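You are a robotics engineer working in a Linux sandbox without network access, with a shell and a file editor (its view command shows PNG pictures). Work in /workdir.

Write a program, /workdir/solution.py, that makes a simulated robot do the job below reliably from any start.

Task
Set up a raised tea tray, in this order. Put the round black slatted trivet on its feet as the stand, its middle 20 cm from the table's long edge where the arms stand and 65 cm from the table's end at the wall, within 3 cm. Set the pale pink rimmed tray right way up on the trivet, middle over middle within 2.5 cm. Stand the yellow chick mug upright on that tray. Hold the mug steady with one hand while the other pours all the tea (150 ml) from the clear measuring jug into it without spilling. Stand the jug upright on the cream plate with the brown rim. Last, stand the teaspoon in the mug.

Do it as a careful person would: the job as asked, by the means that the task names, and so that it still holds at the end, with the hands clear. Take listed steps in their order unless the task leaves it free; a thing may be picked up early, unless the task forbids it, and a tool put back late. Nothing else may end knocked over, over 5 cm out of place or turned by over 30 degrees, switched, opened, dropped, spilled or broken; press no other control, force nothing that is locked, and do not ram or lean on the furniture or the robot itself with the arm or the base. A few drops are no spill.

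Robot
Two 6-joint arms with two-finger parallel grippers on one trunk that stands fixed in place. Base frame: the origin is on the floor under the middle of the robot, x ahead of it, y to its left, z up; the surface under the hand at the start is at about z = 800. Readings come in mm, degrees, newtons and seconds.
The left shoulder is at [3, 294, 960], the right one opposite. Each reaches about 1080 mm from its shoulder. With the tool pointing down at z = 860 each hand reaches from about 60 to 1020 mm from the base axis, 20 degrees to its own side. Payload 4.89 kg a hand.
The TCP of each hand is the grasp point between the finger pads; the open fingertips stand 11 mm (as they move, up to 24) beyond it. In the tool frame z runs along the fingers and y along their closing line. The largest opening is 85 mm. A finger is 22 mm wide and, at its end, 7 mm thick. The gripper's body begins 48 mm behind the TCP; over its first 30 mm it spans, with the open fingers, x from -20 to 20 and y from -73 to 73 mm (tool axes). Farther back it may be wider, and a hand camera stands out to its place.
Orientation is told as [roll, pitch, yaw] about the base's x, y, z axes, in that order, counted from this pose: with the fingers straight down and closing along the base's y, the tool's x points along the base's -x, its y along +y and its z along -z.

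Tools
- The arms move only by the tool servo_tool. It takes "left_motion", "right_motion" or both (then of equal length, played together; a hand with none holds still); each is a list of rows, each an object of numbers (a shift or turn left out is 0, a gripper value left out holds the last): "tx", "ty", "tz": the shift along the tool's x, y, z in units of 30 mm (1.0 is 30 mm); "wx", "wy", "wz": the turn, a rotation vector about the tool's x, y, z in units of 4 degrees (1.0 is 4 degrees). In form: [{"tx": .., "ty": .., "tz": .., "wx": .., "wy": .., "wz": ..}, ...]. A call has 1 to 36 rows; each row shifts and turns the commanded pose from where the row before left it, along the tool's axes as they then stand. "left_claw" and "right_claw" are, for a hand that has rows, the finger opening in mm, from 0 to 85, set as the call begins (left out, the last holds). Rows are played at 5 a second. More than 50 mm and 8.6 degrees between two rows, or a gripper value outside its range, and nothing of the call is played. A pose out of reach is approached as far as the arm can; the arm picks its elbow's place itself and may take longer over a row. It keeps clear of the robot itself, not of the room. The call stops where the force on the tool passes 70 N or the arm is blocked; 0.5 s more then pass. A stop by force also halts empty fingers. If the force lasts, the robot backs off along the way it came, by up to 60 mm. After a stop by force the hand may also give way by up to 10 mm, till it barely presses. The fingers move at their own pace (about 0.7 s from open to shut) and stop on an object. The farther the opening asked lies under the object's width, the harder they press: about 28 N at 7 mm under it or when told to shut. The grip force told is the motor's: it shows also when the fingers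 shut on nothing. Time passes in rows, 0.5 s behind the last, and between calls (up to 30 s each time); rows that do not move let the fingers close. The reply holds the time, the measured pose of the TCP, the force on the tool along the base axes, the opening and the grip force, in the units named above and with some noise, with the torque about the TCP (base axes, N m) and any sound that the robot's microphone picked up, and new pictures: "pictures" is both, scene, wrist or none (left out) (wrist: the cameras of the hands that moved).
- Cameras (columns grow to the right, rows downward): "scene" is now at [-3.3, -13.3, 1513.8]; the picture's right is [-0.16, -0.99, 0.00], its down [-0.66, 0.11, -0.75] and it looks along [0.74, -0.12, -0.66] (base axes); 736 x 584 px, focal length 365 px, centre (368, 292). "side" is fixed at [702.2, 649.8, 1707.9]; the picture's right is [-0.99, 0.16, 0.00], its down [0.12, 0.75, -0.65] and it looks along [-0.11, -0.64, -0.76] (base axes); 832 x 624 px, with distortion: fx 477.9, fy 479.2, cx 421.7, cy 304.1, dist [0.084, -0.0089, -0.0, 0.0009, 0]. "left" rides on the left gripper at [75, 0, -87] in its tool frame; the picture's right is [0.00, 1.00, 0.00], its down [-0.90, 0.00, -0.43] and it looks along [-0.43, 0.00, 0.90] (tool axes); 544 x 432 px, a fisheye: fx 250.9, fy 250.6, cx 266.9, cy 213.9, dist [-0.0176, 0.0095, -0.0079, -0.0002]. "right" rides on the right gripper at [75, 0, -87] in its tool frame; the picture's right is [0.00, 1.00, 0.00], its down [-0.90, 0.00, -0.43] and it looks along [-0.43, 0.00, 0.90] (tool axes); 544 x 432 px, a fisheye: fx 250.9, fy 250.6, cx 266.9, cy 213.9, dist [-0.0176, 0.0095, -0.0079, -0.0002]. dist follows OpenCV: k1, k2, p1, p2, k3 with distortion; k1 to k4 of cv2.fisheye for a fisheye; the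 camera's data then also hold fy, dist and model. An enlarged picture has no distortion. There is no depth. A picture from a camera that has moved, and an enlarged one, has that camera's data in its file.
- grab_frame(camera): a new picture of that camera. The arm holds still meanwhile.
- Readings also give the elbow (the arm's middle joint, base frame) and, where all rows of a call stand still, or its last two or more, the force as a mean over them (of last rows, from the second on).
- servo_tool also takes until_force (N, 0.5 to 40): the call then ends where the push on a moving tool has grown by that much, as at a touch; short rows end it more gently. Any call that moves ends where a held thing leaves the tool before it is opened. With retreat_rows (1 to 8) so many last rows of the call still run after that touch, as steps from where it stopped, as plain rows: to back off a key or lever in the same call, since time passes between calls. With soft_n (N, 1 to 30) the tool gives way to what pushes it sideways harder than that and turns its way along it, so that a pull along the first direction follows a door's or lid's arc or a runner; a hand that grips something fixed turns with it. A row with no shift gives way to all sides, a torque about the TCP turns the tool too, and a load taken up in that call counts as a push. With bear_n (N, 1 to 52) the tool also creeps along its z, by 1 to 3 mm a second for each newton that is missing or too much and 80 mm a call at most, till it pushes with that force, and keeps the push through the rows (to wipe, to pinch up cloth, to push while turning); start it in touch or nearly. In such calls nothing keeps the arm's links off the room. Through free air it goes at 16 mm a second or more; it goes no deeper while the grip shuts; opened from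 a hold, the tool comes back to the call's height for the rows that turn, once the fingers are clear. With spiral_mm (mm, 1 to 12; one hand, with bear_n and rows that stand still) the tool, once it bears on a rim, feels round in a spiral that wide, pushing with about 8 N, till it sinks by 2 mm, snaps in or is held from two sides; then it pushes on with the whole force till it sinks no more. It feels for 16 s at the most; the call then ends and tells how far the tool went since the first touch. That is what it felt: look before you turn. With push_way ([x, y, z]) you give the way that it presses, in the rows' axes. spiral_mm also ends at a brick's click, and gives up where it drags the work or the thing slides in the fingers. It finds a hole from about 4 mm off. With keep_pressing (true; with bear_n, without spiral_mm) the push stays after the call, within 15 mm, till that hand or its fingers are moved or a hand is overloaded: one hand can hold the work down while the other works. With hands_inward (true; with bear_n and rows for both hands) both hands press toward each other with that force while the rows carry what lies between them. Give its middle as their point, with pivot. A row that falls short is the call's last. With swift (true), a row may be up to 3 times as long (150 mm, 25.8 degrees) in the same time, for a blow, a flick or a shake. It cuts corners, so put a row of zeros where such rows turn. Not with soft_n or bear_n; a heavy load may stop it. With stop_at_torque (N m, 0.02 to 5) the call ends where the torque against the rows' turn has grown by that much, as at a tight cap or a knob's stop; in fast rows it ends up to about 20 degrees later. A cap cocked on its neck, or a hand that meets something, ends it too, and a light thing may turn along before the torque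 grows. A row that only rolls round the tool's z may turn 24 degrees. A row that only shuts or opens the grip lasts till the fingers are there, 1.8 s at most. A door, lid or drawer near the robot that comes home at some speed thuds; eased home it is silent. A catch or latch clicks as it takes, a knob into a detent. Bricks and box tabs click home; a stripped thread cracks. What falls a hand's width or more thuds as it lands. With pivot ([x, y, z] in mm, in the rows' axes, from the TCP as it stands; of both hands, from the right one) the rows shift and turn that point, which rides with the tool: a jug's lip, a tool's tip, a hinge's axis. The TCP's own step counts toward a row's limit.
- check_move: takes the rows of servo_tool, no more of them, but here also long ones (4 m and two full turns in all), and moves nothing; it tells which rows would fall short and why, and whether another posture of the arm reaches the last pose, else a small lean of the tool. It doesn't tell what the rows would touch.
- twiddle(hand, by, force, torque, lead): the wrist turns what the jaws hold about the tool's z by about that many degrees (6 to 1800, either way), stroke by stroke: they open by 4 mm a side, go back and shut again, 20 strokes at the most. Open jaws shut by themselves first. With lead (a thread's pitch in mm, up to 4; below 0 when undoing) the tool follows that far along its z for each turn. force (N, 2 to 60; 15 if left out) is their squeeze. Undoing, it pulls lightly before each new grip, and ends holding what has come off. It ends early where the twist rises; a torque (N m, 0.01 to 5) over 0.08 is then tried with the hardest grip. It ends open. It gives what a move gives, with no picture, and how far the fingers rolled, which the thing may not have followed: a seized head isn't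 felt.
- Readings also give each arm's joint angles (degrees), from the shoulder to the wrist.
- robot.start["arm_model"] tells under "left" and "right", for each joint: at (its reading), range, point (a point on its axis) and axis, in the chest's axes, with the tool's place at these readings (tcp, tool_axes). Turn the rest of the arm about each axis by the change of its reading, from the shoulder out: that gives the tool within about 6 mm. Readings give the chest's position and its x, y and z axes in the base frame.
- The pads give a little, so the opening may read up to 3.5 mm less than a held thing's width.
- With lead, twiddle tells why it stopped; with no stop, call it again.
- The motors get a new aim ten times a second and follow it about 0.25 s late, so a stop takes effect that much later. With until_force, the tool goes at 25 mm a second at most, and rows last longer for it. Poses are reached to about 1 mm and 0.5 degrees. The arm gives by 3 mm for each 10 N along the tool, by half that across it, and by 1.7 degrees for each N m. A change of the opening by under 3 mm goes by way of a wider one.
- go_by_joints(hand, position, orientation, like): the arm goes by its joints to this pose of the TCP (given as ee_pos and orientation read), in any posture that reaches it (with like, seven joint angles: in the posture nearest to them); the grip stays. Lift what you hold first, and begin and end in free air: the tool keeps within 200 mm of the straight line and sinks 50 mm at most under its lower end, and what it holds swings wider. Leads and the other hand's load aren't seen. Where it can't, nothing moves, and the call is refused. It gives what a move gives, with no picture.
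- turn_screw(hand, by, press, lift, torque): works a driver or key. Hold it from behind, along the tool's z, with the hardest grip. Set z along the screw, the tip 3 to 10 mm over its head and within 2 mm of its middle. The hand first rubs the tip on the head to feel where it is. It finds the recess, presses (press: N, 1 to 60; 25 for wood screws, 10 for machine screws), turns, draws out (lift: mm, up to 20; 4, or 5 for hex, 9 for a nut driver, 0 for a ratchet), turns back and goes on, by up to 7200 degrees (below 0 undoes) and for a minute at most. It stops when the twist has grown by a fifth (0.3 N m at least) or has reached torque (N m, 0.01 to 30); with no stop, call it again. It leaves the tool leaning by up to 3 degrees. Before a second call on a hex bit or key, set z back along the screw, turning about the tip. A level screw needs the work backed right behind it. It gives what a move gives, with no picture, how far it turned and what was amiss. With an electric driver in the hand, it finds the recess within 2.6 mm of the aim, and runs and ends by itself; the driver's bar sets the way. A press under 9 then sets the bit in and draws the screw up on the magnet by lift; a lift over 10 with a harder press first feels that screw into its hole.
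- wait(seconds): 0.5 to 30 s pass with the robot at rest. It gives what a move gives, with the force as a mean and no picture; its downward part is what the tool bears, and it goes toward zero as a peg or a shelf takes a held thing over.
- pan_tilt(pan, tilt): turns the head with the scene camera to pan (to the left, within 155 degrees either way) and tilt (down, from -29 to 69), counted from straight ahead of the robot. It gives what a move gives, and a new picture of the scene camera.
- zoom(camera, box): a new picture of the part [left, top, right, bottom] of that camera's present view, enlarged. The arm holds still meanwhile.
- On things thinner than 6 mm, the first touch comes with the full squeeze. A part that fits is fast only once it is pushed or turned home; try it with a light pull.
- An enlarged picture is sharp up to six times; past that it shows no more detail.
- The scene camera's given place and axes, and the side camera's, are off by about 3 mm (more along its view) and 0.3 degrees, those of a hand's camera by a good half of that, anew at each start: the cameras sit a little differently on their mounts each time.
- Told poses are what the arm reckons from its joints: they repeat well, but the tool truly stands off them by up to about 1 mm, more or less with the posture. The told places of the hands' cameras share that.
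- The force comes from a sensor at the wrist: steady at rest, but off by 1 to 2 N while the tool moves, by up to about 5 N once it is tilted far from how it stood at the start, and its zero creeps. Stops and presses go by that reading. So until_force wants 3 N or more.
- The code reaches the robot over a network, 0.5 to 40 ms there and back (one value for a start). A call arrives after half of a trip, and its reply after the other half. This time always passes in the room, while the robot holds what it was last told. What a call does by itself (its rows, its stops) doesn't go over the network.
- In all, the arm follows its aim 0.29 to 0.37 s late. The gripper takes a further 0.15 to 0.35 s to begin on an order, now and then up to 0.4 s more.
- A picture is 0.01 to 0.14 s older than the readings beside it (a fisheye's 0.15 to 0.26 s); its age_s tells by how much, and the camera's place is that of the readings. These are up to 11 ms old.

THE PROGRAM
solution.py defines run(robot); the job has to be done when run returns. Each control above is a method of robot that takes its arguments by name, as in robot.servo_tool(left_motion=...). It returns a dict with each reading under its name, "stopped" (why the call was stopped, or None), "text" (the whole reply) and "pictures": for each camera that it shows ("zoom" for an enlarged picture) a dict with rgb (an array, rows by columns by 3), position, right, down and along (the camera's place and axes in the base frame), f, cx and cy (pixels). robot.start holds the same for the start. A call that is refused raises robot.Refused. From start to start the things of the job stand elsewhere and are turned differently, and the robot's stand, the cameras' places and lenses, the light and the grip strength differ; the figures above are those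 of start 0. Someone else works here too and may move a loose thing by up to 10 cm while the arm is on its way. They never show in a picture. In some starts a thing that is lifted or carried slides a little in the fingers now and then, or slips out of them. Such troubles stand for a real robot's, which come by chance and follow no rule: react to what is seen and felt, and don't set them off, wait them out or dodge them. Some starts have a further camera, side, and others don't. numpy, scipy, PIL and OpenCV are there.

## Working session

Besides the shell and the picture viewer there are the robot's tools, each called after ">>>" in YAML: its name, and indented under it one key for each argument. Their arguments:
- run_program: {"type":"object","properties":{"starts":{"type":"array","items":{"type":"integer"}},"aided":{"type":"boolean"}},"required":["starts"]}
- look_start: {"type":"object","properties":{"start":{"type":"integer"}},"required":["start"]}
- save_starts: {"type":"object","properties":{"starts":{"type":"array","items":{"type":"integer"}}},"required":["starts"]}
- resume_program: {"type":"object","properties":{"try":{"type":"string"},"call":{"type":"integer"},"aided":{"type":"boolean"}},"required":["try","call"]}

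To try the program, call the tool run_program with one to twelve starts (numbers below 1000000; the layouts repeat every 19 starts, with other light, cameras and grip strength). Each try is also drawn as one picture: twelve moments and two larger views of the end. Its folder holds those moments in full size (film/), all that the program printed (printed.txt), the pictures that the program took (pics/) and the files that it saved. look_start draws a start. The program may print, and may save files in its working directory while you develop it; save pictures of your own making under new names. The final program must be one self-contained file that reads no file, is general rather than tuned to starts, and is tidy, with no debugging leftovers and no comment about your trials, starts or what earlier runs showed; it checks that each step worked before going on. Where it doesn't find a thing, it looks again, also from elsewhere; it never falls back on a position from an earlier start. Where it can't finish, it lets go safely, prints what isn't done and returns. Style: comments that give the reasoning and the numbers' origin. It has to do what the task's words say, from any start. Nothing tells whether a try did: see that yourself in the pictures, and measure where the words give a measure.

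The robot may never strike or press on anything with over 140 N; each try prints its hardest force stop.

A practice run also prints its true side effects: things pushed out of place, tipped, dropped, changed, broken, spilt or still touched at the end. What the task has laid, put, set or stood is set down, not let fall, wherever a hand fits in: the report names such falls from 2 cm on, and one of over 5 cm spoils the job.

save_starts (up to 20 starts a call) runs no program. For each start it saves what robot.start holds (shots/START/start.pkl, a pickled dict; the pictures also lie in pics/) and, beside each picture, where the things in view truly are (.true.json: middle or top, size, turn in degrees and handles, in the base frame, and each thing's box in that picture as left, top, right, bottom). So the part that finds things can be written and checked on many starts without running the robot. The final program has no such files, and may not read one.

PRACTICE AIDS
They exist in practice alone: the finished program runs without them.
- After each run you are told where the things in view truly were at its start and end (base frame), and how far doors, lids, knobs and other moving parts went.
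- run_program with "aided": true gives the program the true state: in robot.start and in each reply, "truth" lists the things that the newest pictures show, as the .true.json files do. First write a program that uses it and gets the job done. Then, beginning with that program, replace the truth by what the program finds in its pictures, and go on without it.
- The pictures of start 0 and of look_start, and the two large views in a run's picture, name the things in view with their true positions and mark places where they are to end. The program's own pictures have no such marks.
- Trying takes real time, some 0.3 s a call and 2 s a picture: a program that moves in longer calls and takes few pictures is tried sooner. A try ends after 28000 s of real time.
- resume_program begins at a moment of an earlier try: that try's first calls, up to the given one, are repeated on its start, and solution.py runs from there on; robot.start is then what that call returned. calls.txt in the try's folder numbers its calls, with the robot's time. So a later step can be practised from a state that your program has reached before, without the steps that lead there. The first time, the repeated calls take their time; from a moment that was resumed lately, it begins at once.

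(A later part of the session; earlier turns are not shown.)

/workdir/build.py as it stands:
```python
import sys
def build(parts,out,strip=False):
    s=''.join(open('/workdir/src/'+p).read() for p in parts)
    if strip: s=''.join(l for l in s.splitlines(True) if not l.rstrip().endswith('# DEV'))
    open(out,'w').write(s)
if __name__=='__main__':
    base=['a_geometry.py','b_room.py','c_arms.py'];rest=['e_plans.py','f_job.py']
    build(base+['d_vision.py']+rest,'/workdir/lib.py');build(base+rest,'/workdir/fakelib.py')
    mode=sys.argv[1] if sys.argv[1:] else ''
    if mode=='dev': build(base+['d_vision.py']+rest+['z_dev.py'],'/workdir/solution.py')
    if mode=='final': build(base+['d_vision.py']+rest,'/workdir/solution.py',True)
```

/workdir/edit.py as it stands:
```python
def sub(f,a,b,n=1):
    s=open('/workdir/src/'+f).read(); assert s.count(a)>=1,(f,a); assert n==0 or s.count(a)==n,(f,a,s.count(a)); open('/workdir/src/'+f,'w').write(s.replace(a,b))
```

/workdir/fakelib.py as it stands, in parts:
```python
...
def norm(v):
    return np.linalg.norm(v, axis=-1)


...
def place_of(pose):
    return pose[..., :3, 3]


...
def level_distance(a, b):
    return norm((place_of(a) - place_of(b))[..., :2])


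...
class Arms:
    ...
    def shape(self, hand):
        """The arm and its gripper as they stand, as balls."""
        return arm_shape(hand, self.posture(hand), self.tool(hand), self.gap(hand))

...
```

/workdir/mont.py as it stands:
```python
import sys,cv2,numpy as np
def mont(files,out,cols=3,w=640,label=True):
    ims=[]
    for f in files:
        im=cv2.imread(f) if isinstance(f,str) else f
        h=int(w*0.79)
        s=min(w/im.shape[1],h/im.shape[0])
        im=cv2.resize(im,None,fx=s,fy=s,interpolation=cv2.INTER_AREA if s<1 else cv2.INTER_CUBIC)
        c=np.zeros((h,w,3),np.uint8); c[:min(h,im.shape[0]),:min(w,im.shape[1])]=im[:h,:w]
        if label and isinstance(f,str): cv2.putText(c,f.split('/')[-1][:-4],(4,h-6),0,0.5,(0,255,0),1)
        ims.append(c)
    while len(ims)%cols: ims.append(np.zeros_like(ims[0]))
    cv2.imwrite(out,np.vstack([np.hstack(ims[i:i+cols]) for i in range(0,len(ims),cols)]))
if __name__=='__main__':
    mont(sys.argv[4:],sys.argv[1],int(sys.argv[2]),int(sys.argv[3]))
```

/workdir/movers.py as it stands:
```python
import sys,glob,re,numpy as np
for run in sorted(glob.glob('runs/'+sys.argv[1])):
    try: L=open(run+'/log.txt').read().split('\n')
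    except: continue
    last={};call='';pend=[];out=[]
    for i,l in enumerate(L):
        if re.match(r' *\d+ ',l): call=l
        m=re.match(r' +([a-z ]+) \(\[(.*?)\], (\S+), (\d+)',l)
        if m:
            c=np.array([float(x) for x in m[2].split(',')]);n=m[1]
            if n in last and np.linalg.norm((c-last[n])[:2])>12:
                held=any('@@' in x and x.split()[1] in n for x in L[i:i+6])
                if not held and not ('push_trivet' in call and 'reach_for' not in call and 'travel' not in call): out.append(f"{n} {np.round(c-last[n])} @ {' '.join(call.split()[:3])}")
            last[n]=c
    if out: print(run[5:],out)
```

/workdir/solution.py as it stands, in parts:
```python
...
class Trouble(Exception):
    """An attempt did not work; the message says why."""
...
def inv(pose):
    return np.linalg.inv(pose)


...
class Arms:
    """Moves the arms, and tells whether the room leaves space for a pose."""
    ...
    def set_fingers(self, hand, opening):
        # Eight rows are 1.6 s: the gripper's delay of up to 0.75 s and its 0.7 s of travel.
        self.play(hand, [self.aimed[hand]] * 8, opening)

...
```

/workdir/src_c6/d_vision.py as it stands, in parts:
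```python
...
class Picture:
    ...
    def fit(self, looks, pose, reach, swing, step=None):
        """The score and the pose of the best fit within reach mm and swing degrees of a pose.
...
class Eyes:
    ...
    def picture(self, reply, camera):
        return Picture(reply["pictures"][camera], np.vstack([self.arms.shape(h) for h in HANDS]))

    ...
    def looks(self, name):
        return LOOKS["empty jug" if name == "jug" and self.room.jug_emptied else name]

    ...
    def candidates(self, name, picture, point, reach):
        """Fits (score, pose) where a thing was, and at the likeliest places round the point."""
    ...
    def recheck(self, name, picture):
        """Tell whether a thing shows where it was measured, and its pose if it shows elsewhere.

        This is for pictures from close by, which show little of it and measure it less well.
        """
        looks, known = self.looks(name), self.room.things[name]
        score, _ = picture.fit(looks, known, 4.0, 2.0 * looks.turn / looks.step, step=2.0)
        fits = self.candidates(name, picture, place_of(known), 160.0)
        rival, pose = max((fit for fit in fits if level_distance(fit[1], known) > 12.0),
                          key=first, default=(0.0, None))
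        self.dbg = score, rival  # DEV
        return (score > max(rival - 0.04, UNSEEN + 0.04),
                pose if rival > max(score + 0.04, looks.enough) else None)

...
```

```bash
cd /workdir; python movers.py '022*' | cut -c1-200; echo; grep -n -B12 -A6 -E "recheck (tray|plate) .* (False|at )" runs/022_start132/log.txt | grep -E "recheck|locate|small tray|side plate|^[0-9]+[-:] *[0-9]+ " | cut -c1-210 | head -70
```

```text
022_start101 ['trivet [ 37. -80.   0.] @ 15 31.3 trivet>push_trivet>reach_for>feel']
022_start125 ['teaspoon [-50. -28.   0.] @ 167 414.5 spoon>move>take>close_on>reach_for>feel']
022_start127 ['trivet [-31. -37.   0.] @ 13 26.8 trivet>push_trivet>travel', 'trivet [-12. -14.   0.] @ 15 29.9 trivet>push_trivet>reach_for>feel']
022_start129 ['teaspoon [36. 34.  0.] @ 138 334.9 spoon>move>take>close_on>reach_for>feel']
022_start130 ['trivet [-23. -93.   0.] @ 15 31.0 trivet>push_trivet>reach_for>feel']

51- 20   43.0 trivet>push_trivet l n3 [563.1, 46.6, 819.9] [-0.1, -0.1, -50.4] F[0.2, -0.3, -0.5] M[0.06, 0.01, 0.0] gap 85.2 0.0
52- 21   45.1 trivet>push_trivet l n7 [563.1, 46.6, 889.3] [-0.1, -0.1, -50.4] F[-0.2, 0.0, -0.5] M[-0.02, -0.02, 0.0] gap 85.2 0.0
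53- 22   47.6 trivet>measure>look_down>travel l n9 [627.2, -79.8, 993.4] [-0.1, 15.5, -90.1] F[-0.1, 1.2, 0.4] M[-0.21, -0.01, -0.01] gap 85.2 0.1
54- 23   47.6 trivet>measure>look_down>from_hand
55-      ## locate trivet 0.66 at [627.8, -28.1, 800.0] yaw 0.0 err 0.9 mm 112.0 deg
56- 24   53.2 tray>measure>look_down>travel>park>travel l n23 [300.0, 448.7, 1269.8] [0.2, -0.1, -0.1] F[0.2, -0.2, -0.4] M[0.03, 0.05, 0.0] gap 85.2 0.1
57- 25   56.6 tray>measure>look_down>travel r n14 [675.2, -362.8, 1035.7] [0.3, 15.5, 60.1] F[-1.7, 0.5, -1.0] M[-0.1, -0.19, 0.05] gap 85.2 0.0
58- 26   56.6 tray>measure>look_down>from_hand
59-      ## locate tray 0.73 at [664.3, -399.9, 800.0] yaw 89.8 err 2.3 mm -0.2 deg
60- 27   59.6 tray>move>take>close_on>travel r n8 [542.7, -399.4, 898.1] [-14.9, -0.1, 89.9] F[0.0, -0.4, -0.5] M[0.08, -0.01, 0.02] gap 85.2 0.1
61- 28   62.6 tray>move>take>close_on>set_fingers r n8 [542.8, -399.1, 898.2] [-14.9, -0.1, 89.9] F[0.0, -0.6, 0.1] M[0.1, 0.0, 0.02] gap 21.6 0.0
62- 29   62.6 tray>move>take>close_on>reach_for>from_hand
63:      ## recheck tray [0.63 0.37] True False known at [664.3, -399.9, 800.0] yaw 89.8 err 2.3 mm -0.2 deg
64- 30   65.9 tray>move>take>close_on>reach_for>feel r n11 [551.7, -399.4, 864.3] [-14.9, -0.1, 89.9] F[-0.7, -0.5, -0.1] M[0.07, -0.11, -0.01] gap 21.6 0.0
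65- 31   65.9 tray>move>take>close_on>reach_for>from_hand
66:      ## recheck tray [0.56 0.39] True False known at [664.3, -399.9, 800.0] yaw 89.8 err 2.3 mm -0.2 deg
67- 32   69.5 tray>move>take>close_on>reach_for>feel r n11 [560.9, -399.7, 830.6] [-14.9, -0.1, 89.9] F[-0.6, -0.9, -0.4] M[0.13, -0.09, 0.02] gap 21.6 0.0
68- 33   69.5 tray>move>take>close_on>reach_for>from_hand
69:      ## recheck tray [0.44 0.36] True False known at [664.3, -399.9, 800.0] yaw 89.8 err 2.3 mm -0.2 deg
70- 34   73.0 tray>move>take>close_on>set_fingers r n8 [560.8, -399.7, 830.5] [-14.9, -0.1, 89.9] F[-0.5, -0.6, -0.1] M[0.22, -0.04, 0.06] gap 3.1 27.5
71-        small tray ([665.0, -400.0, 810.0], 90.0, 0, [800.0, 820.0])
72- 35   74.9 tray>move>take r n6 [560.5, -399.6, 848.1] [-14.9, 0.2, 89.9] F[-0.3, -0.7, -2.3] M[0.11, 0.1, -0.01] gap 3.1 27.5
73-        small tray ([665.0, -400.0, 819.0], 90.0, 5, [801.0, 838.0])
75- 36   79.9 tray>move>set_down>carry r n22 [524.4, -27.0, 873.0] [-15.0, 0.0, 89.8] F[-0.2, -0.4, -1.7] M[0.06, 0.14, 0.0] gap 3.1 27.6
106-      ## recheck mug [0.51 0.16] True False known at [907.9, -377.7, 800.0] yaw -166.3 err 2.9 mm -0.9 deg
107- 54  112.1 mug>move>take>close_on>set_fingers r n8 [875.3, -359.0, 914.7] [-0.9, 0.2, 58.8] F[1.0, -1.9, 3.8] M[-0.16, -0.55, -0.03] gap 6.8 32.3
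109- 55  113.9 mug>move>take r n6 [874.1, -358.7, 929.9] [0.6, 0.2, 58.9] F[-0.1, -0.3, -4.4] M[0.13, 0.08, -0.01] gap 6.5 32.3
112- 56  119.6 mug>move>set_down>carry r n25 [599.0, -48.6, 958.8] [0.3, -0.1, 125.0] F[-0.1, -0.4, -3.1] M[0.02, 0.11, -0.01] gap 6.5 31.5
115- 57  119.6 mug>move>set_down>confirm_under>from_hand
116- 58  120.7 mug>move>set_down>confirm_under>from_head
117- 59  120.7 mug>move>set_down>confirm_under>from_head
118:      ## recheck tray [0.57 0.  ] True False known at [630.9, -25.6, 818.0] yaw 89.4 err 2.4 mm -0.6 deg
119:      ## recheck tray [0.24 0.6 ] False at [621.1, -36.8, 818.0] yaw -90.2 err 12.6 mm 179.8 deg known at [630.9, -25.6, 818.0] yaw 89.4 err 2.4 mm -0.6 deg
120- 60  127.3 release>put_back>set_down>carry r n25 [874.4, -358.6, 936.9] [0.0, -0.2, 58.8] F[-0.3, -0.7, -3.8] M[0.2, 0.06, -0.01] gap 6.5 31.7
123- 61  129.4 release>put_back>set_down>feel r n11 [874.5, -358.4, 918.0] [0.0, -0.2, 58.8] F[0.2, -0.5, -3.8] M[0.16, 0.14, -0.01] gap 6.5 32.3 STOP stopped in row 8 (right hand): touch
255-133  319.8 pour>tip_jug l n20 [748.6, 195.0, 982.7] [-2.9, 75.3, 147.3] F[4.7, 1.0, -3.3] M[-0.02, 0.02, -0.45] gap 10.3 32.4
258-134  321.6 pour>weigh l n6 [748.7, 195.0, 982.7] [-3.0, 75.3, 147.2] F[4.9, 0.9, -3.4] M[-0.02, 0.0, -0.46] gap 10.3 31.3
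261-135  324.9 jug>set_down>carry l n13 [857.0, 349.2, 941.9] [-2.4, 75.3, 162.7] F[5.0, 1.5, -3.0] M[0.04, 0.09, -0.39] gap 10.3 31.8
264-136  324.9 jug>set_down>confirm_under>from_hand
265-137  326.2 jug>set_down>confirm_under>from_head
266-138  326.2 jug>set_down>confirm_under>from_head
267:      ## recheck plate [0.25 0.  ] True False known at [838.2, 257.4, 800.0] yaw 0.0 err 1.3 mm 80.0 deg
268:      ## recheck plate [0.08 0.82] False at [831.2, 244.9, 800.0] yaw 0.0 err 13.4 mm 80.0 deg known at [838.2, 257.4, 800.0] yaw 0.0 err 1.3 mm 80.0 deg
269-139  330.8 release>put_back>set_down>carry l n17 [876.3, 84.6, 935.9] [-3.1, 75.3, 150.8] F[4.9, 1.3, -3.8] M[-0.05, -0.03, -0.48] gap 10.3 32.1
272-140  333.4 release>put_back>set_down>feel l n11 [876.9, 84.9, 909.3] [-1.7, 75.3, 152.2] F[5.0, 0.7, -2.6] M[-0.2, 0.06, -0.45] gap 10.3 31.2 STOP stopped in row 10 (left hand): touch
```

```bash
cd /workdir && for s in 131 128 129; do echo == $s; grep -n -E "spoon" runs/022_start$s/log.txt | grep -v "search" | cut -c1-230 | sed -n '3,200p' | grep -B14 -A5 -m1 -E "left the tool|gap 0.0 " ; done
```

```text
== 131
273:137  354.4 spoon>take>close_on>travel r n23 [922.3, -199.5, 894.4] [0.1, 50.3, -126.7] F[-2.4, 2.2, -2.1] M[0.05, -0.35, -0.35] gap 85.1 0.0
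274:138  357.4 spoon>take>close_on>set_fingers r n8 [922.3, -199.6, 894.5] [0.2, 50.3, -126.7] F[-2.7, 1.8, -2.7] M[0.12, -0.42, -0.35] gap 28.5 0.1
275:139  357.4 spoon>take>close_on>reach_for>from_hand
276:      ## recheck spoon [0.62 0.3 ] True False known at [945.5, -170.5, 800.0] yaw 53.3 err 3.8 mm 0.2 deg
277:140  361.0 spoon>take>close_on>reach_for>feel r n11 [922.3, -199.7, 860.0] [0.2, 50.3, -126.7] F[-3.0, 1.1, -1.5] M[0.08, -0.37, -0.32] gap 28.5 0.0
278:141  361.0 spoon>take>close_on>reach_for>from_hand
279:      ## recheck spoon [0.63 0.27] True False known at [945.5, -170.5, 800.0] yaw 53.3 err 3.8 mm 0.2 deg
280:142  364.3 spoon>take>close_on>reach_for>feel r n9 [922.4, -199.7, 832.6] [0.2, 50.3, -126.7] F[-2.3, 1.3, -1.7] M[0.1, -0.35, -0.27] gap 28.5 0.1
281:143  364.3 spoon>take>close_on>reach_for>from_hand
282:      ## recheck spoon [0.57 0.27] True False known at [945.5, -170.5, 800.0] yaw 53.3 err 3.8 mm 0.2 deg
283:144  366.8 spoon>take>close_on>feel r n7 [922.8, -199.7, 823.5] [0.1, 50.3, -126.7] F[-2.7, 1.8, -0.9] M[0.05, -0.33, -0.32] gap 28.5 0.1 STOP stopped in row 6 (right hand): touch
284:145  368.1 spoon>take>close_on r n3 [922.8, -199.7, 823.5] [0.1, 50.3, -126.7] F[-2.9, 1.3, -1.2] M[0.08, -0.36, -0.32] gap 28.5 0.0
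285:146  371.0 spoon>take>close_on>set_fingers r n8 [922.7, -199.7, 823.9] [0.2, 50.3, -126.7] F[-2.8, 1.5, -1.8] M[0.08, -0.37, -0.35] gap 7.7 21.8
286:        teaspoon ([943.0, -173.0, 807.0], 52.0, 1, [800.0, 814.0])
287:147  373.0 spoon>take r n6 [922.8, -199.8, 842.3] [0.1, 50.3, -126.7] F[-2.5, 1.5, -2.6] M[0.15, -0.42, -0.32] gap 0.0 15.6
288:        teaspoon ([941.0, -176.0, 807.0], 54.0, 0, [800.0, 814.0])
289:      @@ spoon off [-7.0, -0.0, -18.0] tilt 0 (supposed 0) gap 0.0 low 800.0
291:      @@ spoon off [-7.0, -0.0, -18.0] tilt 0 (supposed 0) gap 28.2 low 800.0
293:150  380.6 spoon>measure>look_down>travel r n9 [902.5, -194.6, 935.9] [0.0, 15.6, -150.0] F[-0.2, 0.0, -1.1] M[0.06, -0.06, 0.01] gap 85.1 0.0
294:151  380.6 spoon>measure>look_down>from_hand
== 128
328:      ## recheck spoon [0.69 0.16] True False known at [894.1, -242.0, 800.0] yaw -131.6 err 0.9 mm 0.4 deg
329:182  425.7 spoon>move>take>close_on>reach_for>feel r n11 [910.7, -222.9, 857.9] [0.1, 0.0, 48.4] F[0.1, 0.1, 0.0] M[0.0, 0.04, -0.02] gap 28.1 0.0
330:183  425.7 spoon>move>take>close_on>reach_for>from_hand
331:      ## recheck spoon [0.63 0.27] True False known at [894.1, -242.0, 800.0] yaw -131.6 err 0.9 mm 0.4 deg
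332:184  428.9 spoon>move>take>close_on>reach_for>feel r n9 [910.9, -223.2, 830.2] [0.1, 0.0, 48.4] F[0.1, -0.2, 0.1] M[0.02, 0.05, -0.02] gap 28.1 0.0
333:185  428.9 spoon>move>take>close_on>reach_for>from_hand
334:      ## recheck spoon [0.46 0.39] True False known at [894.1, -242.0, 800.0] yaw -131.6 err 0.9 mm 0.4 deg
335:186  431.4 spoon>move>take>close_on>feel r n7 [910.6, -223.3, 822.6] [0.1, 0.0, 48.4] F[0.3, -0.1, 0.7] M[0.02, 0.03, -0.03] gap 28.1 0.0 STOP stopped in row 6 (right hand): touch
336:187  432.7 spoon>move>take>close_on r n3 [910.6, -223.2, 822.6] [0.1, 0.0, 48.4] F[0.2, 0.0, 0.3] M[0.0, 0.05, -0.03] gap 28.1 0.0
337:188  435.4 spoon>move>take>close_on>set_fingers r n8 [910.7, -223.2, 822.9] [0.1, 0.0, 48.4] F[0.5, 0.5, 2.0] M[-0.06, 0.04, -0.01] gap 8.0 36.9
338:        teaspoon ([895.0, -241.0, 807.0], -131.0, 0, [800.0, 814.0])
339:189  437.3 spoon>move>take r n6 [910.7, -223.2, 840.6] [0.1, 0.0, 48.4] F[-0.2, 0.3, -0.7] M[-0.03, -0.03, -0.04] gap 8.0 36.6
340:        teaspoon ([895.0, -241.0, 825.0], -131.0, 0, [817.0, 832.0])
341:      @@ spoon off [-1.0, 0.0, 2.0] tilt 0 (supposed 0) gap 8.0 low 817.0
342:190  440.3 spoon>move>set_down>carry r n11 [840.5, -221.8, 847.0] [-0.1, -0.2, 89.2] F[0.2, 0.4, -0.4] M[-0.06, 0.04, -0.01] gap 0.0 29.4 STOP stopped in row 11 (right hand): the held thing left the tool | stopped in row 11 (r
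343:        teaspoon ([866.0, -238.0, 807.0], -108.0, 0, [800.0, 814.0])
344:      @@ spoon off [-9.0, 26.0, -22.0] tilt 0 (supposed 0) gap 0.0 low 800.0
346:      @@ spoon off [-9.0, 26.0, -22.0] tilt 0 (supposed 0) gap 28.1 low 800.0
348:193  447.1 spoon>measure>look_down>travel r n5 [840.4, -197.1, 936.6] [0.1, 15.6, 90.0] F[0.0, -0.5, -0.5] M[0.07, 0.03, -0.02] gap 85.2 0.0
349:194  447.1 spoon>measure>look_down>from_hand
== 129
279:      ## recheck spoon [0.55 0.33] True False known at [814.3, -281.7, 800.0] yaw 162.8 err 2.9 mm 0.8 deg
280:147  353.2 spoon>move>take>close_on>reach_for>feel r n11 [836.0, -286.8, 857.9] [0.0, 0.4, -17.3] F[0.3, -0.6, 0.1] M[0.08, 0.04, 0.01] gap 28.1 0.1
281:148  353.2 spoon>move>take>close_on>reach_for>from_hand
282:      ## recheck spoon [0.57 0.31] True False known at [814.3, -281.7, 800.0] yaw 162.8 err 2.9 mm 0.8 deg
283:149  356.3 spoon>move>take>close_on>reach_for>feel r n9 [836.3, -286.9, 831.3] [0.0, 0.4, -17.3] F[0.0, 0.3, 0.2] M[-0.05, 0.0, 0.0] gap 28.1 0.0
284:150  356.3 spoon>move>take>close_on>reach_for>from_hand
285:      ## recheck spoon [0.5  0.31] True False known at [814.3, -281.7, 800.0] yaw 162.8 err 2.9 mm 0.8 deg
286:151  358.7 spoon>move>take>close_on>feel r n7 [836.2, -287.0, 823.4] [0.0, 0.4, -17.3] F[-0.4, -0.2, 0.9] M[0.01, -0.08, 0.01] gap 28.1 0.0 STOP stopped in row 6 (right hand): touch
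287:152  359.9 spoon>move>take>close_on r n3 [836.3, -287.0, 823.4] [0.0, 0.4, -17.3] F[-0.3, -0.5, 0.1] M[0.06, -0.03, 0.01] gap 28.1 0.0
288:153  362.7 spoon>move>take>close_on>set_fingers r n8 [836.4, -286.8, 824.2] [0.0, 0.4, -17.3] F[0.1, 0.0, 1.2] M[0.08, -0.02, 0.01] gap 7.6 43.6
289:        teaspoon ([817.0, -280.0, 807.0], 162.0, 3, [799.0, 815.0])
290:154  364.5 spoon>move>take r n6 [836.0, -286.8, 841.8] [0.0, 0.4, -17.3] F[0.3, 0.0, -0.4] M[0.0, 0.03, -0.01] gap 7.6 43.3
291:        teaspoon ([817.0, -280.0, 825.0], 162.0, 3, [817.0, 833.0])
292:      @@ spoon off [-5.0, -1.0, 1.0] tilt 3 (supposed 0) gap 7.6 low 817.0
293:155  368.8 spoon>move>set_down>carry r n18 [804.3, -287.8, 847.1] [-0.2, -0.4, 58.8] F[0.2, -0.5, -0.3] M[0.07, 0.02, 0.0] gap 0.0 32.6 STOP stopped in row 18 (right hand): the held thing left the tool | stopped in row 18 (rig
294:        teaspoon ([801.0, -288.0, 807.0], -137.0, 18, [796.0, 819.0])
295:      @@ spoon off [-23.0, -3.0, -23.0] tilt 18 (supposed 0) gap 0.0 low 796.0
297:      @@ spoon off [-23.0, -3.0, -22.0] tilt 18 (supposed 0) gap 28.1 low 796.0
299:158  375.2 spoon>measure>look_down>travel r n5 [815.9, -266.2, 935.8] [-0.1, 15.4, 60.4] F[0.3, -1.9, -0.1] M[0.25, 0.03, -0.03] gap 85.1 0.1
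300:159  375.2 spoon>measure>look_down>from_hand
```

```bash
cd /workdir && python - <<'EOF'
from edit import sub
sub('d_vision.py','''        looks, known = self.looks(name), self.room.things[name]
        score, _ = picture.fit(looks, known, 4.0, 2.0 * looks.turn / looks.step, step=2.0)
        fits = self.candidates(name, picture, place_of(known), 160.0)
        rival, pose = max((fit for fit in fits if level_distance(fit[1], known) > 12.0),
''','''        looks, known = self.looks(name), self.room.things[name]
        # A camera's given line of sight may be a degree out, which is 18 mm from as far as the head.
        slack = max(4.0, 0.018 * norm(place_of(known) - picture.eye))
        score, _ = picture.fit(looks, known, slack, 2.0 * looks.turn / looks.step, step=2.0)
        fits = self.candidates(name, picture, place_of(known), 160.0)
        rival, pose = max((fit for fit in fits if level_distance(fit[1], known) > slack + 8.0),
''')
EOF
python build.py; cat t27.py | head -40; cat held.py; python held.py '02[02]*' | tail -40
```

```text
from cache import *
rng=np.random.default_rng(0);out=[]
F=collect(lambda d:'state' in d and 'reach_for' in d['where'])
for f in F[int(sys.argv[1])::2]:
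    d=data.load(f);name=d['note'][0];st=d['state'];room=Room();room.corner=st['corner'];room.things=dict(st['things']);room.jug_emptied=st['emptied'];E=Eyes(None,None,room)
    P=picture(d);T=truth(d,name);K=room.things[name]
    if T is None or err(name,K,T)[0]>7 or abs(err(name,K,T)[1])>8 and name!='spoon': continue
    E.recheck(name,P);a=E.dbg;b=[]
    for dist in (rng.uniform(30,60),rng.uniform(60,100)):
        room.things[name]=at(*(dist*way(rng.uniform(0,360))))@K
        E.recheck(name,P);b.append((dist,*E.dbg))
    hand=d['cam'];z=d['readings'][hand+'_ee_pos'][2]
    out.append((name+('-side' if d['where'].startswith('pour>take') or d['where'].startswith('pour>close') else ''),f[14:-4],a,b))
pickle.dump(out,open(f'close{sys.argv[1]}.pkl','wb'))
import sys,glob,re
for run in sorted(glob.glob('runs/'+sys.argv[1])):
    L=open(run+'/log.txt').read().split('\n');out=[];last=None;call=''
    for l in L:
        if re.match(r' *\d+ ',l): call=l
        m=re.match(r' +@@ (\w+) off \[(.*)\] tilt (\d+) \(supposed (\w+)\) gap ([\d.]+) low (.*)',l)
        if m:
            off=[int(float(x)) for x in m[2].split(',')];sup=0 if m[4]=='nan' else int(m[4]);v=(m[1],off,int(m[3])-sup)
            if last is None or last[0]!=v[0] or max(abs(a-b) for a,b in zip(off,last[1]))>3 or abs(v[2]-last[2])>2:
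                w=call.split()
                out.append(f"{'|' if last is None or last[0]!=v[0] else ''}{w[0]}:{m[1]}{off}t{v[2]}g{m[5]}".replace(' ','')+('*LEFT' if 'left the' in call else ''));last=v
    print(run[5:],' '.join(out))
020_start113 |35:tray[1,0,-8]t5g3.1 40:tray[0,-1,0]t0g3.1 |55:mug[3,-3,1]t4g6.5 61:mug[4,-4,-3]t0g36.0 |79:jug[-3,-1,1]t1g5.6 80:jug[1,0,-5]t3g4.3 82:jug[4,-1,-7]t0g36.0 104:jug[2,-1,-2]t2g9.6 111:jug[1,-7,1]t2g9.6 |144:spoon[-1,0,1]t2g7.8 163:spoon[-7,0,0]t1g7.1 169:spoon[-8,0,-10]t-6g27.9
020_start114 |35:tray[-1,1,-8]t4g3.2 40:tray[-2,2,-1]t0g3.2 |55:mug[1,2,-3]t4g7.0 62:mug[2,5,-5]t0g36.5 |79:jug[1,0,3]t1g4.8 105:jug[1,0,-2]t3g9.6 120:jug[-2,0,-5]t0g32.6 |154:spoon[1,3,3]t91g2.9 157:spoon[-1,12,-1]t18g28.2 171:spoon[-3,0,0]t17g7.0 173:spoon[-1,1,-1]t2g7.0 179:spoon[0,2,-10]t-7g28.2
020_start115 |36:tray[-1,1,-8]t5g3.2 41:tray[-1,0,-1]t0g3.2 |56:mug[-1,3,-2]t4g6.0 62:mug[-3,5,-4]t0g36.0 |80:jug[0,3,1]t1g4.8 106:jug[1,3,-3]t1g10.4 120:jug[-4,2,-3]t0g33.2 |145:spoon[1,-1,0]t2g8.0 162:spoon[-3,0,0]t0g7.6 170:spoon[5,0,-10]t-6g27.6
020_start116 |34:tray[-6,1,-7]t4g3.2 39:tray[-6,1,-1]t0g3.2 |54:mug[-2,-2,-2]t5g5.5 60:mug[-7,-1,-3]t0g36.0 |77:jug[-1,-1,1]t0g5.2
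020_start117 |47:tray[-3,1,-8]t5g3.1 52:tray[-3,1,-1]t0g3.1 |67:mug[-2,2,0]t2g8.5 |90:jug[1,1,3]t1g5.1 116:jug[1,3,-3]t2g9.5 |156:spoon[-2,0,0]t6g7.1 158:spoon[-2,0,1]t0g7.1 164:spoon[5,1,-9]t-6g27.9
020_start118 |35:tray[-1,-1,-7]t4g3.3 40:tray[-1,-1,-1]t0g3.3 |56:mug[-3,0,-1]t3g9.6 62:mug[-2,4,-5]t-1g36.3 |79:jug[-1,4,3]t0g5.0 105:jug[1,-2,-2]t2g9.6 |145:spoon[2,-1,0]t1g7.6 147:spoon[-2,0,-1]t2g7.6 153:spoon[0,-1,-12]t-8g28.1
020_start119 |36:tray[-3,-1,-7]t5g3.1 41:tray[-3,-2,0]t0g3.1 |56:mug[0,-5,-3]t5g5.9 62:mug[-5,-7,-5]t0g36.0 |90:jug[1,1,-2]t2g9.9 97:jug[1,-3,-1]t3g9.6 105:jug[0,-4,-5]t0g32.9 |130:spoon[1,-1,1]t2g7.8 138:spoon[6,-1,-8]t-7g27.9
020_start120 |37:tray[-2,0,-6]t4g3.2 42:tray[-1,-1,0]t0g3.2 |58:mug[1,6,-3]t3g8.8 65:mug[-2,9,-4]t0g36.5 |82:jug[0,2,3]t0g4.8 109:jug[-1,-3,-3]t2g9.5 |148:spoon[2,0,0]t2g7.5 155:spoon[0,0,2]t-1g7.5 156:spoon[2,-1,-11]t-10g28.5
020_start121 |36:tray[1,-1,-6]t4g3.2 41:tray[1,-1,0]t0g3.2 |56:mug[2,-2,-2]t4g6.5 62:mug[3,-7,-5]t0g35.9 |80:jug[-1,2,1]t0g5.1 108:jug[0,2,-3]t2g10.0 122:jug[-4,2,-5]t0g32.7 |147:spoon[-1,0,0]t0g8.1 172:spoon[0,0,-9]t-9g27.5
020_start122 |35:tray[-2,0,-6]t4g3.1 40:tray[-2,0,0]t0g3.1 |56:mug[1,-6,-4]t4g8.8 62:mug[-1,-9,-5]t0g36.3 |80:jug[-2,1,2]t0g4.8 105:jug[2,0,-4]t2g10.1 120:jug[-1,-1,-6]t-1g32.8 |156:spoon[-1,-1,-17]t13g0.0*LEFT 171:spoon[-3,-3,0]t87g2.7 174:spoon[-3,-11,-3]t13g27.9 188:spoon[-2,0,0]t11g7.6 190:spoon[-78,17,-158]t160g0.0*LEFT 209:spoon[4,0,1]t176g8.0 228:spoon[2,-1,1]t22g7.6 234:spoon[5,0,-15]t36g27.9
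020_start123 |44:tray[2,-1,-8]t5g3.2 49:tray[2,-1,0]t0g3.2 |64:mug[4,-3,1]t3g7.2 70:mug[3,-6,-1]t0g36.0 |98:jug[1,-4,-1]t3g10.0 113:jug[0,-3,-1]t0g32.8 |138:spoon[-1,1,1]t-1g7.6 140:spoon[-4,0,0]t2g7.2 146:spoon[5,-1,-10]t-6g27.6
020_start124 |36:tray[-1,-1,-8]t5g3.1 41:tray[-1,-1,0]t0g3.1 |56:mug[3,4,-1]t4g6.7 62:mug[4,5,-4]t0g36.5 |79:jug[-1,2,2]t0g5.3 105:jug[1,-4,-2]t2g9.6 106:jug[0,3,-1]t3g10.1 115:jug[1,-2,-3]t3g10.1 120:jug[1,-4,-6]t0g33.1 |156:spoon[0,0,0]t13g7.9 173:spoon[-4,0,0]t13g7.2 175:spoon[-3,-2,-2]t21g2.9 181:spoon[-2,3,-13]t25g28.1
022_start101 |45:tray[-3,1,-8]t5g3.1 50:tray[-3,2,0]t0g3.1 |66:mug[1,6,-2]t3g9.2 73:mug[-2,8,-4]t0g35.6 |90:jug[-1,2,2]t0g5.3 117:jug[1,-2,-2]t3g10.1 132:jug[-1,-2,-6]t0g32.8 |156:spoon[-2,0,0]t7g7.6 158:spoon[-2,0,0]t0g7.6 164:spoon[-1,0,-9]t-9g28.0
022_start106 |36:tray[-1,5,-18]t0g0.0*LEFT 49:tray[0,2,-9]t5g3.3 50:tray[0,2,-15]t7g3.3 54:tray[-1,3,-4]t0g3.0 |69:mug[2,2,0]t3g7.0 71:mug[0,4,-3]t6g6.3 76:mug[0,5,-6]t0g35.9 |93:jug[0,3,-2]t0g4.8 119:jug[1,-1,-3]t3g10.0 134:jug[2,0,-3]t0g32.9 |159:spoon[-3,0,0]t3g7.0 178:spoon[-7,0,-1]t3g7.0 184:spoon[5,-1,-10]t-6g27.8
022_start116 |34:tray[4,-1,-7]t4g3.2 39:tray[5,-1,0]t0g3.2 |54:mug[-2,-1,-2]t4g5.5 60:mug[-7,0,-4]t0g36.0 |77:jug[0,-1,2]t1g5.2 103:jug[0,-1,-2]t2g9.5 |143:spoon[-3,0,1]t4g7.2 145:spoon[-3,1,0]t0g7.2 151:spoon[-3,1,-9]t-8g28.0
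022_start125 |36:tray[-1,1,-7]t4g3.3 41:tray[-1,2,-1]t0g3.3 |56:mug[3,4,0]t3g7.3 63:mug[5,3,-4]t0g35.6 |80:jug[-1,3,1]t1g4.8 81:jug[-2,0,-9]t2g4.8 134:jug[1,-1,-2]t2g9.7 142:jug[1,-5,-2]t5g9.7 149:jug[2,-4,-6]t0g32.8 |185:spoon[-2,0,0]t14g7.3 204:spoon[-2,0,0]t1g7.3 210:spoon[6,0,-10]t-4g27.5
022_start126 |36:tray[-2,1,-7]t5g3.2 41:tray[-2,1,0]t0g3.2 |56:mug[-1,0,-2]t3g7.2 62:mug[-4,2,-3]t0g36.5 |79:jug[-1,1,0]t0g4.8 |145:spoon[-3,1,0]t0g7.6 170:spoon[0,-1,-9]t-8g28.3
022_start127 |45:tray[0,1,-6]t5g3.1 50:tray[0,1,0]t0g3.1 |65:mug[0,-5,-3]t3g6.6 71:mug[-2,-9,-5]t0g36.0 |88:jug[-2,1,0]t0g3.5 89:jug[-2,0,-5]t0g2.8 91:jug[5,-12,-5]t0g36.0 114:jug[0,-2,-2]t2g9.4 |154:spoon[0,0,1]t1g7.7 162:spoon[1,0,-11]t-10g28.3
022_start128 |36:tray[1,1,-8]t5g3.2 37:tray[1,2,-15]t6g2.8 41:tray[1,3,-4]t0g2.8 |56:mug[-2,1,-4]t5g5.6 62:mug[-7,2,-6]t0g36.0 |103:jug[1,1,0]t1g5.2 129:jug[1,-3,-2]t4g9.6 131:jug[1,-8,-2]t2g9.6 136:jug[1,-8,-3]t5g9.6 143:jug[2,-6,-6]t0g32.8 |189:spoon[-1,0,2]t0g8.0 190:spoon[-9,26,-22]t0g0.0*LEFT 205:spoon[-2,0,2]t0g7.2 230:spoon[-2,0,-10]t-9g28.1
022_start129 |35:tray[2,-1,-6]t4g3.2 40:tray[2,-2,0]t0g3.2 |55:mug[1,4,-1]t4g7.6 61:mug[-1,7,-4]t0g36.0 |78:jug[0,0,2]t0g4.9 105:jug[0,3,-2]t1g10.1 120:jug[-4,3,-6]t0g32.8 |154:spoon[-5,-1,1]t3g7.6 155:spoon[-23,-3,-23]t18g0.0*LEFT 170:spoon[-3,0,1]t18g7.2 189:spoon[-2,0,0]t2g7.6 195:spoon[6,3,-8]t-5g28.1
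022_start130 |44:tray[0,0,-7]t4g3.2 49:tray[1,1,0]t0g3.2 |65:mug[0,-4,-2]t4g8.0 72:mug[-1,-7,-3]t0g36.4 |90:jug[-2,0,2]t1g5.2 115:jug[1,1,-4]t1g10.0 130:jug[-3,0,-6]t0g33.2 |155:spoon[1,0,1]t2g8.0 180:spoon[5,1,-9]t-6g28.1
022_start131 |35:tray[1,0,-8]t5g3.2 40:tray[1,-1,-1]t0g3.2 |55:mug[3,3,0]t3g6.1 62:mug[4,3,-2]t0g35.8 |79:jug[-1,0,0]t1g3.8 105:jug[1,-1,-6]t2g10.2 115:jug[1,-9,-3]t4g9.6 121:jug[-2,-5,-6]t0g32.6 |147:spoon[-7,0,-18]t0g0.0 162:spoon[-2,0,0]t1g7.7 170:spoon[-6,0,-11]t-6g28.5
022_start132 |35:tray[0,-1,-8]t5g3.1 40:tray[0,-2,0]t0g3.1 |55:mug[4,-3,-1]t4g6.5 62:mug[5,-7,-4]t0g36.0 76:mug[3,-3,-2]t5g6.5 82:mug[4,-5,-6]t0g36.0 |100:jug[-2,-1,1]t1g5.2 126:jug[1,3,-3]t1g10.3 141:jug[-3,2,-2]t-1g33.1 163:jug[2,2,2]t0g5.2 164:jug[1,2,-2]t1g5.2 |186:spoon[-1,0,1]t1g7.9 206:spoon[-7,0,1]t1g7.2 212:spoon[-2,-1,-8]t-8g27.6
022_start133 |35:tray[1,-1,-6]t4g3.3 40:tray[1,-1,0]t0g3.3 |55:mug[1,4,-3]t4g6.4 62:mug[0,6,-5]t0g36.1 |79:jug[2,2,3]t1g4.8 105:jug[0,-3,-1]t2g9.9 |152:spoon[0,0,1]t0g7.9 177:spoon[-1,0,-9]t-8g27.9
```

```bash
cd /workdir && cat > src/z_fault.py <<'EOF'


# ---- rehearsal of recoveries: let go of a load once, at a given distance from the end of its way
_FAULTS = {508: [("tray", 105), ("mug", 125), ("spoon", 85)], 621: [("tray", 150), ("mug", 190), ("spoon", 110)],
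           530: [("tray", 75), ("jug", 40), ("spoon", 65)], 279: [("tray", 200), ("mug", 60), ("spoon", 30)]}
_follow = Arms.follow
_run2 = run


def run(robot):
    x = [t for t in robot.start["truth"] if t["name"] == "trivet"][0]["centre"][0]
    todo = dict(_FAULTS[min(_FAULTS, key=lambda k: abs(k - x))])

    def follow(s, hand, path, step=40.0, turn=7.0, claw=None, **o):
        held = s.holding[hand]
        if held and held[0] in todo and level_distance(path[0], path[-1]) > todo[held[0]] + 10 and (held[0] != "spoon" or path[-1][2, 3] > 950):
            left = todo.pop(held[0]); things = path @ inv(held[1])
            i = max(1, int(np.argmax(level_distance(things, things[-1]) < left)))
            _follow(s, hand, path[:i + 1], step, turn)
            s.set_fingers(hand, 16.0); s.set_fingers(hand, 0.0)
            raise Trouble(f"[{held[0]} let go at {np.round(place_of(things[i])).tolist()}]")
        return _follow(s, hand, path, step, turn, claw, **o)
    Arms.follow = follow
    _run2(robot)
EOF
python build.py dev && cat src/z_fault.py >> solution.py
```

```text
(no output)
```

>>> run_program:
  starts: [0,2,7,6]
  aided: true

```text
start 0: the program ran to its end; ended at 657 s after 312 calls; force stops 0; side effects: teaspoon was dropped, not set down; picture: runs/023_start0/film.png
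truly, at the start (base frame, mm): trivet middle [508.0, 70.0, 809.0], turned -96.0 degrees; back table top [740.0, 134.0, 800.0], turned 90.0 degrees; small tray middle [579.0, -463.0, 810.0], turned 90.0 degrees; chick mug middle [819.0, -469.0, 857.0], turned 176.0 degrees; measuring jug middle [893.0, 63.0, 872.0], turned -176.0 degrees; side plate middle [822.0, 307.0, 809.0], turned 27.0 degrees; teaspoon middle [838.0, -85.0, 807.0], turned -176.0 degrees
truly, at the end (base frame, mm): trivet middle [628.0, 24.0, 809.0], turned -95.0 degrees; back table top [740.0, 134.0, 800.0], turned 90.0 degrees; small tray middle [636.0, 1.0, 828.0], turned 100.0 degrees; chick mug middle [638.0, 18.0, 878.0], turned -26.0 degrees; measuring jug middle [819.0, 320.0, 877.0], turned 108.0 degrees; side plate middle [822.0, 307.0, 809.0], turned 27.0 degrees; teaspoon middle [710.0, -114.0, 836.0], turned 110.0 degrees
truly, parts that move: lamp head turns from -30 (shut) to 50 (open) degrees: -0.4 at the start, -0.4 to -0.4 on the way, -0.4 at the end; lamp button slides from 0 (shut) to 2 (open) mm: -0 at the start, -0 to -0 on the way, -0 at the end; thermometer button slides from 0 (shut) to 2 (open) mm: -0 at the start, -0 to -0 on the way, -0 at the end
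Trying to set the tray on the trivet: [tray let go at [619.0, -69.0, 850.0]].
Trying to stand the mug on the tray: [mug let go at [675.0, -87.0, 865.0]].
Trying to stand the mug on the tray: the mug is no longer seen where it was.
Trying to stand the mug on the tray: the tray is no longer seen where it was.
Trying to stand the mug on the tray: the tray is no longer seen where it was.
Trying to stand the spoon in the mug: [spoon let go at [683.0, -42.0, 1020.0]].
Trying to stand the spoon in the mug: the fingers met something on their way to the spoon.
Trying to stand the spoon in the mug: the spoon is no longer seen where it was.
Trying to stand the spoon in the mug: the fingers met something on their way to the spoon.
Trying to stand the spoon in the mug: no grip takes the spoon to its place.
Trying to stand the spoon in the mug: no grip takes the spoon to its place.
Trying to stand the spoon in the mug: no grip takes the spoon to its place.
Not done: stand the spoon in the mug.
calls 312 clock 657.0 cpu 62.2

start 2: the program ran to its end; ended at 293 s after 156 calls; force stops 0; side effects: none; picture: runs/023_start2/film.png
truly, at the start (base frame, mm): trivet middle [621.0, 10.0, 809.0], turned -128.0 degrees; back table top [790.0, 84.0, 800.0], turned 90.0 degrees; small tray middle [553.0, -410.0, 810.0], turned 90.0 degrees; chick mug middle [896.0, -426.0, 857.0], turned 62.0 degrees; measuring jug middle [922.0, -30.0, 872.0], turned -59.0 degrees; side plate middle [893.0, 262.0, 809.0], turned -88.0 degrees; teaspoon middle [757.0, -244.0, 807.0], turned -29.0 degrees
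truly, at the end (base frame, mm): trivet middle [677.0, -34.0, 809.0], turned -128.0 degrees; back table top [790.0, 84.0, 800.0], turned 90.0 degrees; small tray middle [680.0, -37.0, 828.0], turned 91.0 degrees; chick mug middle [772.0, -256.0, 856.0], turned 3.0 degrees; measuring jug middle [922.0, -30.0, 872.0], turned -59.0 degrees; side plate middle [893.0, 262.0, 809.0], turned -88.0 degrees; teaspoon middle [789.0, -277.0, 807.0], turned -10.0 degrees
truly, parts that move: lamp head turns from -30 (shut) to 50 (open) degrees: -0.4 at the start, -0.4 to -0.4 on the way, -0.4 at the end; lamp button slides from 0 (shut) to 2 (open) mm: -0 at the start, -0 to -0 on the way, -0 at the end
Trying to set the tray on the trivet: [tray let go at [635.0, -166.0, 850.0]].
Trying to stand the mug on the tray: the mug is no longer seen where it was.
Trying to stand the mug on the tray: [mug let go at [735.0, -213.0, 865.0]].
Trying to stand the mug on the tray: the mug is no longer seen where it was.
Trying to stand the mug on the tray: the fingers met something on their way to the mug.
Trying to stand the mug on the tray: the mug is no longer seen where it was.
Trying to stand the mug on the tray: the fingers met something on their way to the mug.
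Trying to stand the mug on the tray: the fingers met something on their way to the mug.
Trying to stand the mug on the tray: the fingers met something on their way to the mug.
Not done: stand the mug on the tray; pour the tea into the mug; stand the jug on the plate; stand the spoon in the mug.
calls 156 clock 292.9 cpu 35.3

start 7: the program ran to its end; ended at 617 s after 264 calls; force stops 0; side effects: teaspoon was dropped, not set down; picture: runs/023_start7/film.png
truly, at the start (base frame, mm): trivet middle [530.0, 152.0, 809.0], turned 103.0 degrees; back table top [690.0, 84.0, 800.0], turned 90.0 degrees; small tray middle [531.0, -295.0, 810.0], turned 90.0 degrees; chick mug middle [767.0, -490.0, 857.0], turned -169.0 degrees; measuring jug middle [872.0, -18.0, 872.0], turned 113.0 degrees; side plate middle [777.0, 328.0, 809.0], turned 91.0 degrees; teaspoon middle [761.0, -312.0, 807.0], turned -168.0 degrees
truly, at the end (base frame, mm): trivet middle [578.0, -26.0, 809.0], turned 104.0 degrees; back table top [690.0, 84.0, 800.0], turned 90.0 degrees; small tray middle [577.0, -29.0, 828.0], turned 90.0 degrees; chick mug middle [583.0, -50.0, 878.0], turned -21.0 degrees; measuring jug middle [773.0, 337.0, 877.0], turned 91.0 degrees; side plate middle [777.0, 328.0, 809.0], turned 91.0 degrees; teaspoon middle [623.0, -106.0, 853.0], turned -107.0 degrees
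truly, parts that move: lamp head turns from -30 (shut) to 50 (open) degrees: -0.4 at the start, -0.4 to -0.4 on the way, -0.4 at the end; lamp button slides from 0 (shut) to 2 (open) mm: -0 at the start, -0 to -0 on the way, -0 at the end; thermometer button slides from 0 (shut) to 2 (open) mm: -0 at the start, -0 to -0 on the way, -0 at the end
Trying to set the tray on the trivet: [tray let go at [564.0, -97.0, 850.0]].
Trying to stand the mug on the tray: the mug is no longer seen where it was.
Trying to pour the tea into the mug: [jug let go at [873.0, -26.0, 822.0]].
Trying to stand the spoon in the mug: [spoon let go at [621.0, -56.0, 1065.0]].
Trying to stand the spoon in the mug: the spoon was not found.
Trying to stand the spoon in the mug: no grip takes the spoon to its place.
Trying to stand the spoon in the mug: no grip takes the spoon to its place.
Trying to stand the spoon in the mug: no grip takes the spoon to its place.
Trying to stand the spoon in the mug: no grip takes the spoon to its place.
Trying to stand the spoon in the mug: no grip takes the spoon to its place.
Not done: stand the spoon in the mug.
calls 264 clock 617.0 cpu 77.4

start 6: the program ran to its end; ended at 461 s after 198 calls; force stops 0; side effects: teaspoon was dropped, not set down; picture: runs/023_start6/film.png
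truly, at the start (base frame, mm): trivet middle [279.0, 219.0, 809.0], turned -176.0 degrees; back table top [490.0, 184.0, 800.0], turned 90.0 degrees; small tray middle [336.0, -183.0, 810.0], turned 90.0 degrees; chick mug middle [502.0, -510.0, 857.0], turned 132.0 degrees; measuring jug middle [619.0, 87.0, 872.0], turned -125.0 degrees; side plate middle [587.0, 329.0, 809.0], turned 130.0 degrees; teaspoon middle [655.0, -298.0, 807.0], turned -124.0 degrees; lamp head middle [703.0, -402.0, 1135.0], turned to -0.4 degrees (shut -30.0, open 50.0)
truly, at the end (base frame, mm): trivet middle [378.0, 72.0, 809.0], turned -180.0 degrees; back table top [490.0, 184.0, 800.0], turned 90.0 degrees; small tray middle [379.0, 75.0, 828.0], turned 90.0 degrees; chick mug middle [387.0, 63.0, 878.0], turned -22.0 degrees; measuring jug middle [582.0, 341.0, 877.0], turned 122.0 degrees; side plate middle [587.0, 329.0, 809.0], turned 130.0 degrees; teaspoon middle [390.0, 98.0, 893.0], turned -88.0 degrees; lamp head middle [703.0, -402.0, 1135.0], turned to -0.4 degrees (shut -30.0, open 50.0)
truly, parts that move: lamp head turns from -30 (shut) to 50 (open) degrees: -0.4 at the start, -0.4 to -0.4 on the way, -0.4 at the end; lamp button slides from 0 (shut) to 2 (open) mm: -0 at the start, -0 to -0 on the way, -0 at the end; thermometer button slides from 0 (shut) to 2 (open) mm: -0 at the start, -0 to -0 on the way, -0 at the end
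Trying to put the trivet in its place: the trivet is no longer seen where it was.
Trying to set the tray on the trivet: [tray let go at [346.0, -113.0, 850.0]].
Trying to stand the mug on the tray: [mug let go at [391.0, 19.0, 865.0]].
Trying to stand the spoon in the mug: [spoon let go at [391.0, 79.0, 1111.0]].
All steps are done.
calls 198 clock 461.3 cpu 41.5
```

```bash
cd /workdir && python build.py dev && for f in runs/0{1[0-9],2[0-2]}_*/log.txt; do grep -H -A3 "left the tool" $f | grep -E "left the tool|@@" | sed -E 's/ F\[.*gap/ gap/; s/STOP stopped in (row [0-9]+).*/\1/; s/runs\///; s/\/log.txt//' | cut -c1-190; done; ls runs | wc -l
```

```text
015_start2:149  342.8 spoon>travel r n25 [731.0, -229.2, 869.0] [-0.1, 40.0, 152.1] gap 0.0 33.8 row 1
018_start101: 38   82.1 tray>move>set_down>carry l n17 [266.1, 49.4, 883.2] [15.1, -9.9, -92.6] gap 0.0 24.4 row 16
018_start101-      @@ tray off [-90.0, 13.0, -36.0] tilt 6 (supposed 0) gap 0.0 low 799.0
018_start102:160  372.8 spoon r n5 [775.7, -289.0, 868.6] [0.1, 39.9, 58.7] gap 0.0 19.2 row 5
018_start102-      @@ spoon off [-10.0, -1.0, -43.0] tilt 5 (supposed 0) gap 0.0 low 799.0
018_start103:142  347.0 spoon>move>set_down>carry r n11 [737.7, -268.0, 847.3] [0.0, 19.9, 149.5] gap 0.0 32.5 row 11
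018_start103-      @@ spoon off [-82.0, 16.0, -20.0] tilt 18 (supposed 0) gap 0.0 low 796.0
018_start106: 36   79.5 tray>move>take r n6 [372.4, -346.2, 849.8] [15.2, -9.6, -92.4] gap 0.0 21.3 row 6
018_start106-      @@ tray off [-2.0, 4.0, -18.0] tilt 0 (supposed 0) gap 0.0 low 800.0
018_start106:190  436.1 spoon>travel r n25 [693.0, -220.5, 952.5] [15.6, 3.6, 48.6] gap 0.0 19.0 row 10
018_start106-      @@ spoon off [37.0, 94.0, -88.0] tilt 13 (supposed 30) gap 0.0 low 797.0
020_start122:156  364.7 spoon>move>take r n6 [929.8, -352.1, 844.2] [-0.1, 20.0, 148.1] gap 0.0 33.8 row 6
020_start122-      @@ spoon off [-1.0, -1.0, -17.0] tilt 13 (supposed 0) gap 0.0 low 797.0
020_start122:190  428.6 spoon>travel r n28 [749.1, -227.8, 964.6] [5.0, -14.7, 139.5] gap 0.0 31.9 row 11
020_start122-      @@ spoon off [-78.0, 17.0, -158.0] tilt 176 (supposed 16) gap 0.0 low 797.0
021_start7: 74  147.2 move>take r n6 [730.7, -271.1, 837.3] [-18.9, 18.8, 37.6] gap 0.0 29.8 row 5
021_start7-      @@ spoon off [-4.0, -5.0, -5.0] tilt 13 (supposed 0) gap 0.0 low 797.0
022_start106: 36   80.8 tray>move>take r n6 [373.1, -346.4, 849.6] [15.3, -9.4, -92.1] gap 0.0 21.0 row 6
022_start106-      @@ tray off [-1.0, 5.0, -18.0] tilt 0 (supposed 0) gap 0.0 low 800.0
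022_start128:190  440.3 spoon>move>set_down>carry r n11 [840.5, -221.8, 847.0] [-0.1, -0.2, 89.2] gap 0.0 29.4 row 11
022_start128-      @@ spoon off [-9.0, 26.0, -22.0] tilt 0 (supposed 0) gap 0.0 low 800.0
022_start129:155  368.8 spoon>move>set_down>carry r n18 [804.3, -287.8, 847.1] [-0.2, -0.4, 58.8] gap 0.0 32.6 row 18
022_start129-      @@ spoon off [-23.0, -3.0, -23.0] tilt 18 (supposed 0) gap 0.0 low 796.0
91
```

```bash
cd /workdir && ls runs/023_start0/film/ && python - <<'EOF'
import cv2,glob
from mont import mont
ims=[]
for s in (0,2,7):
    im=cv2.imread(f'runs/023_start{s}/film.png');print(im.shape)
    ims.append(im[int(im.shape[0]*0.6):])
import numpy as np
out=np.vstack(ims);cv2.imwrite('view/b.png',cv2.resize(out,None,fx=1200/out.shape[1],fy=1200/out.shape[1],interpolation=cv2.INTER_AREA))
EOF
```

```text
00_0s.png
01_24s.png
02_78s.png
03_112s.png
04_165s.png
05_224s.png
06_277s.png
07_328s.png
08_411s.png
09_465s.png
10_582s.png
11_657s.png
(1000, 1280, 3)
(1000, 1280, 3)
(1000, 1280, 3)
```

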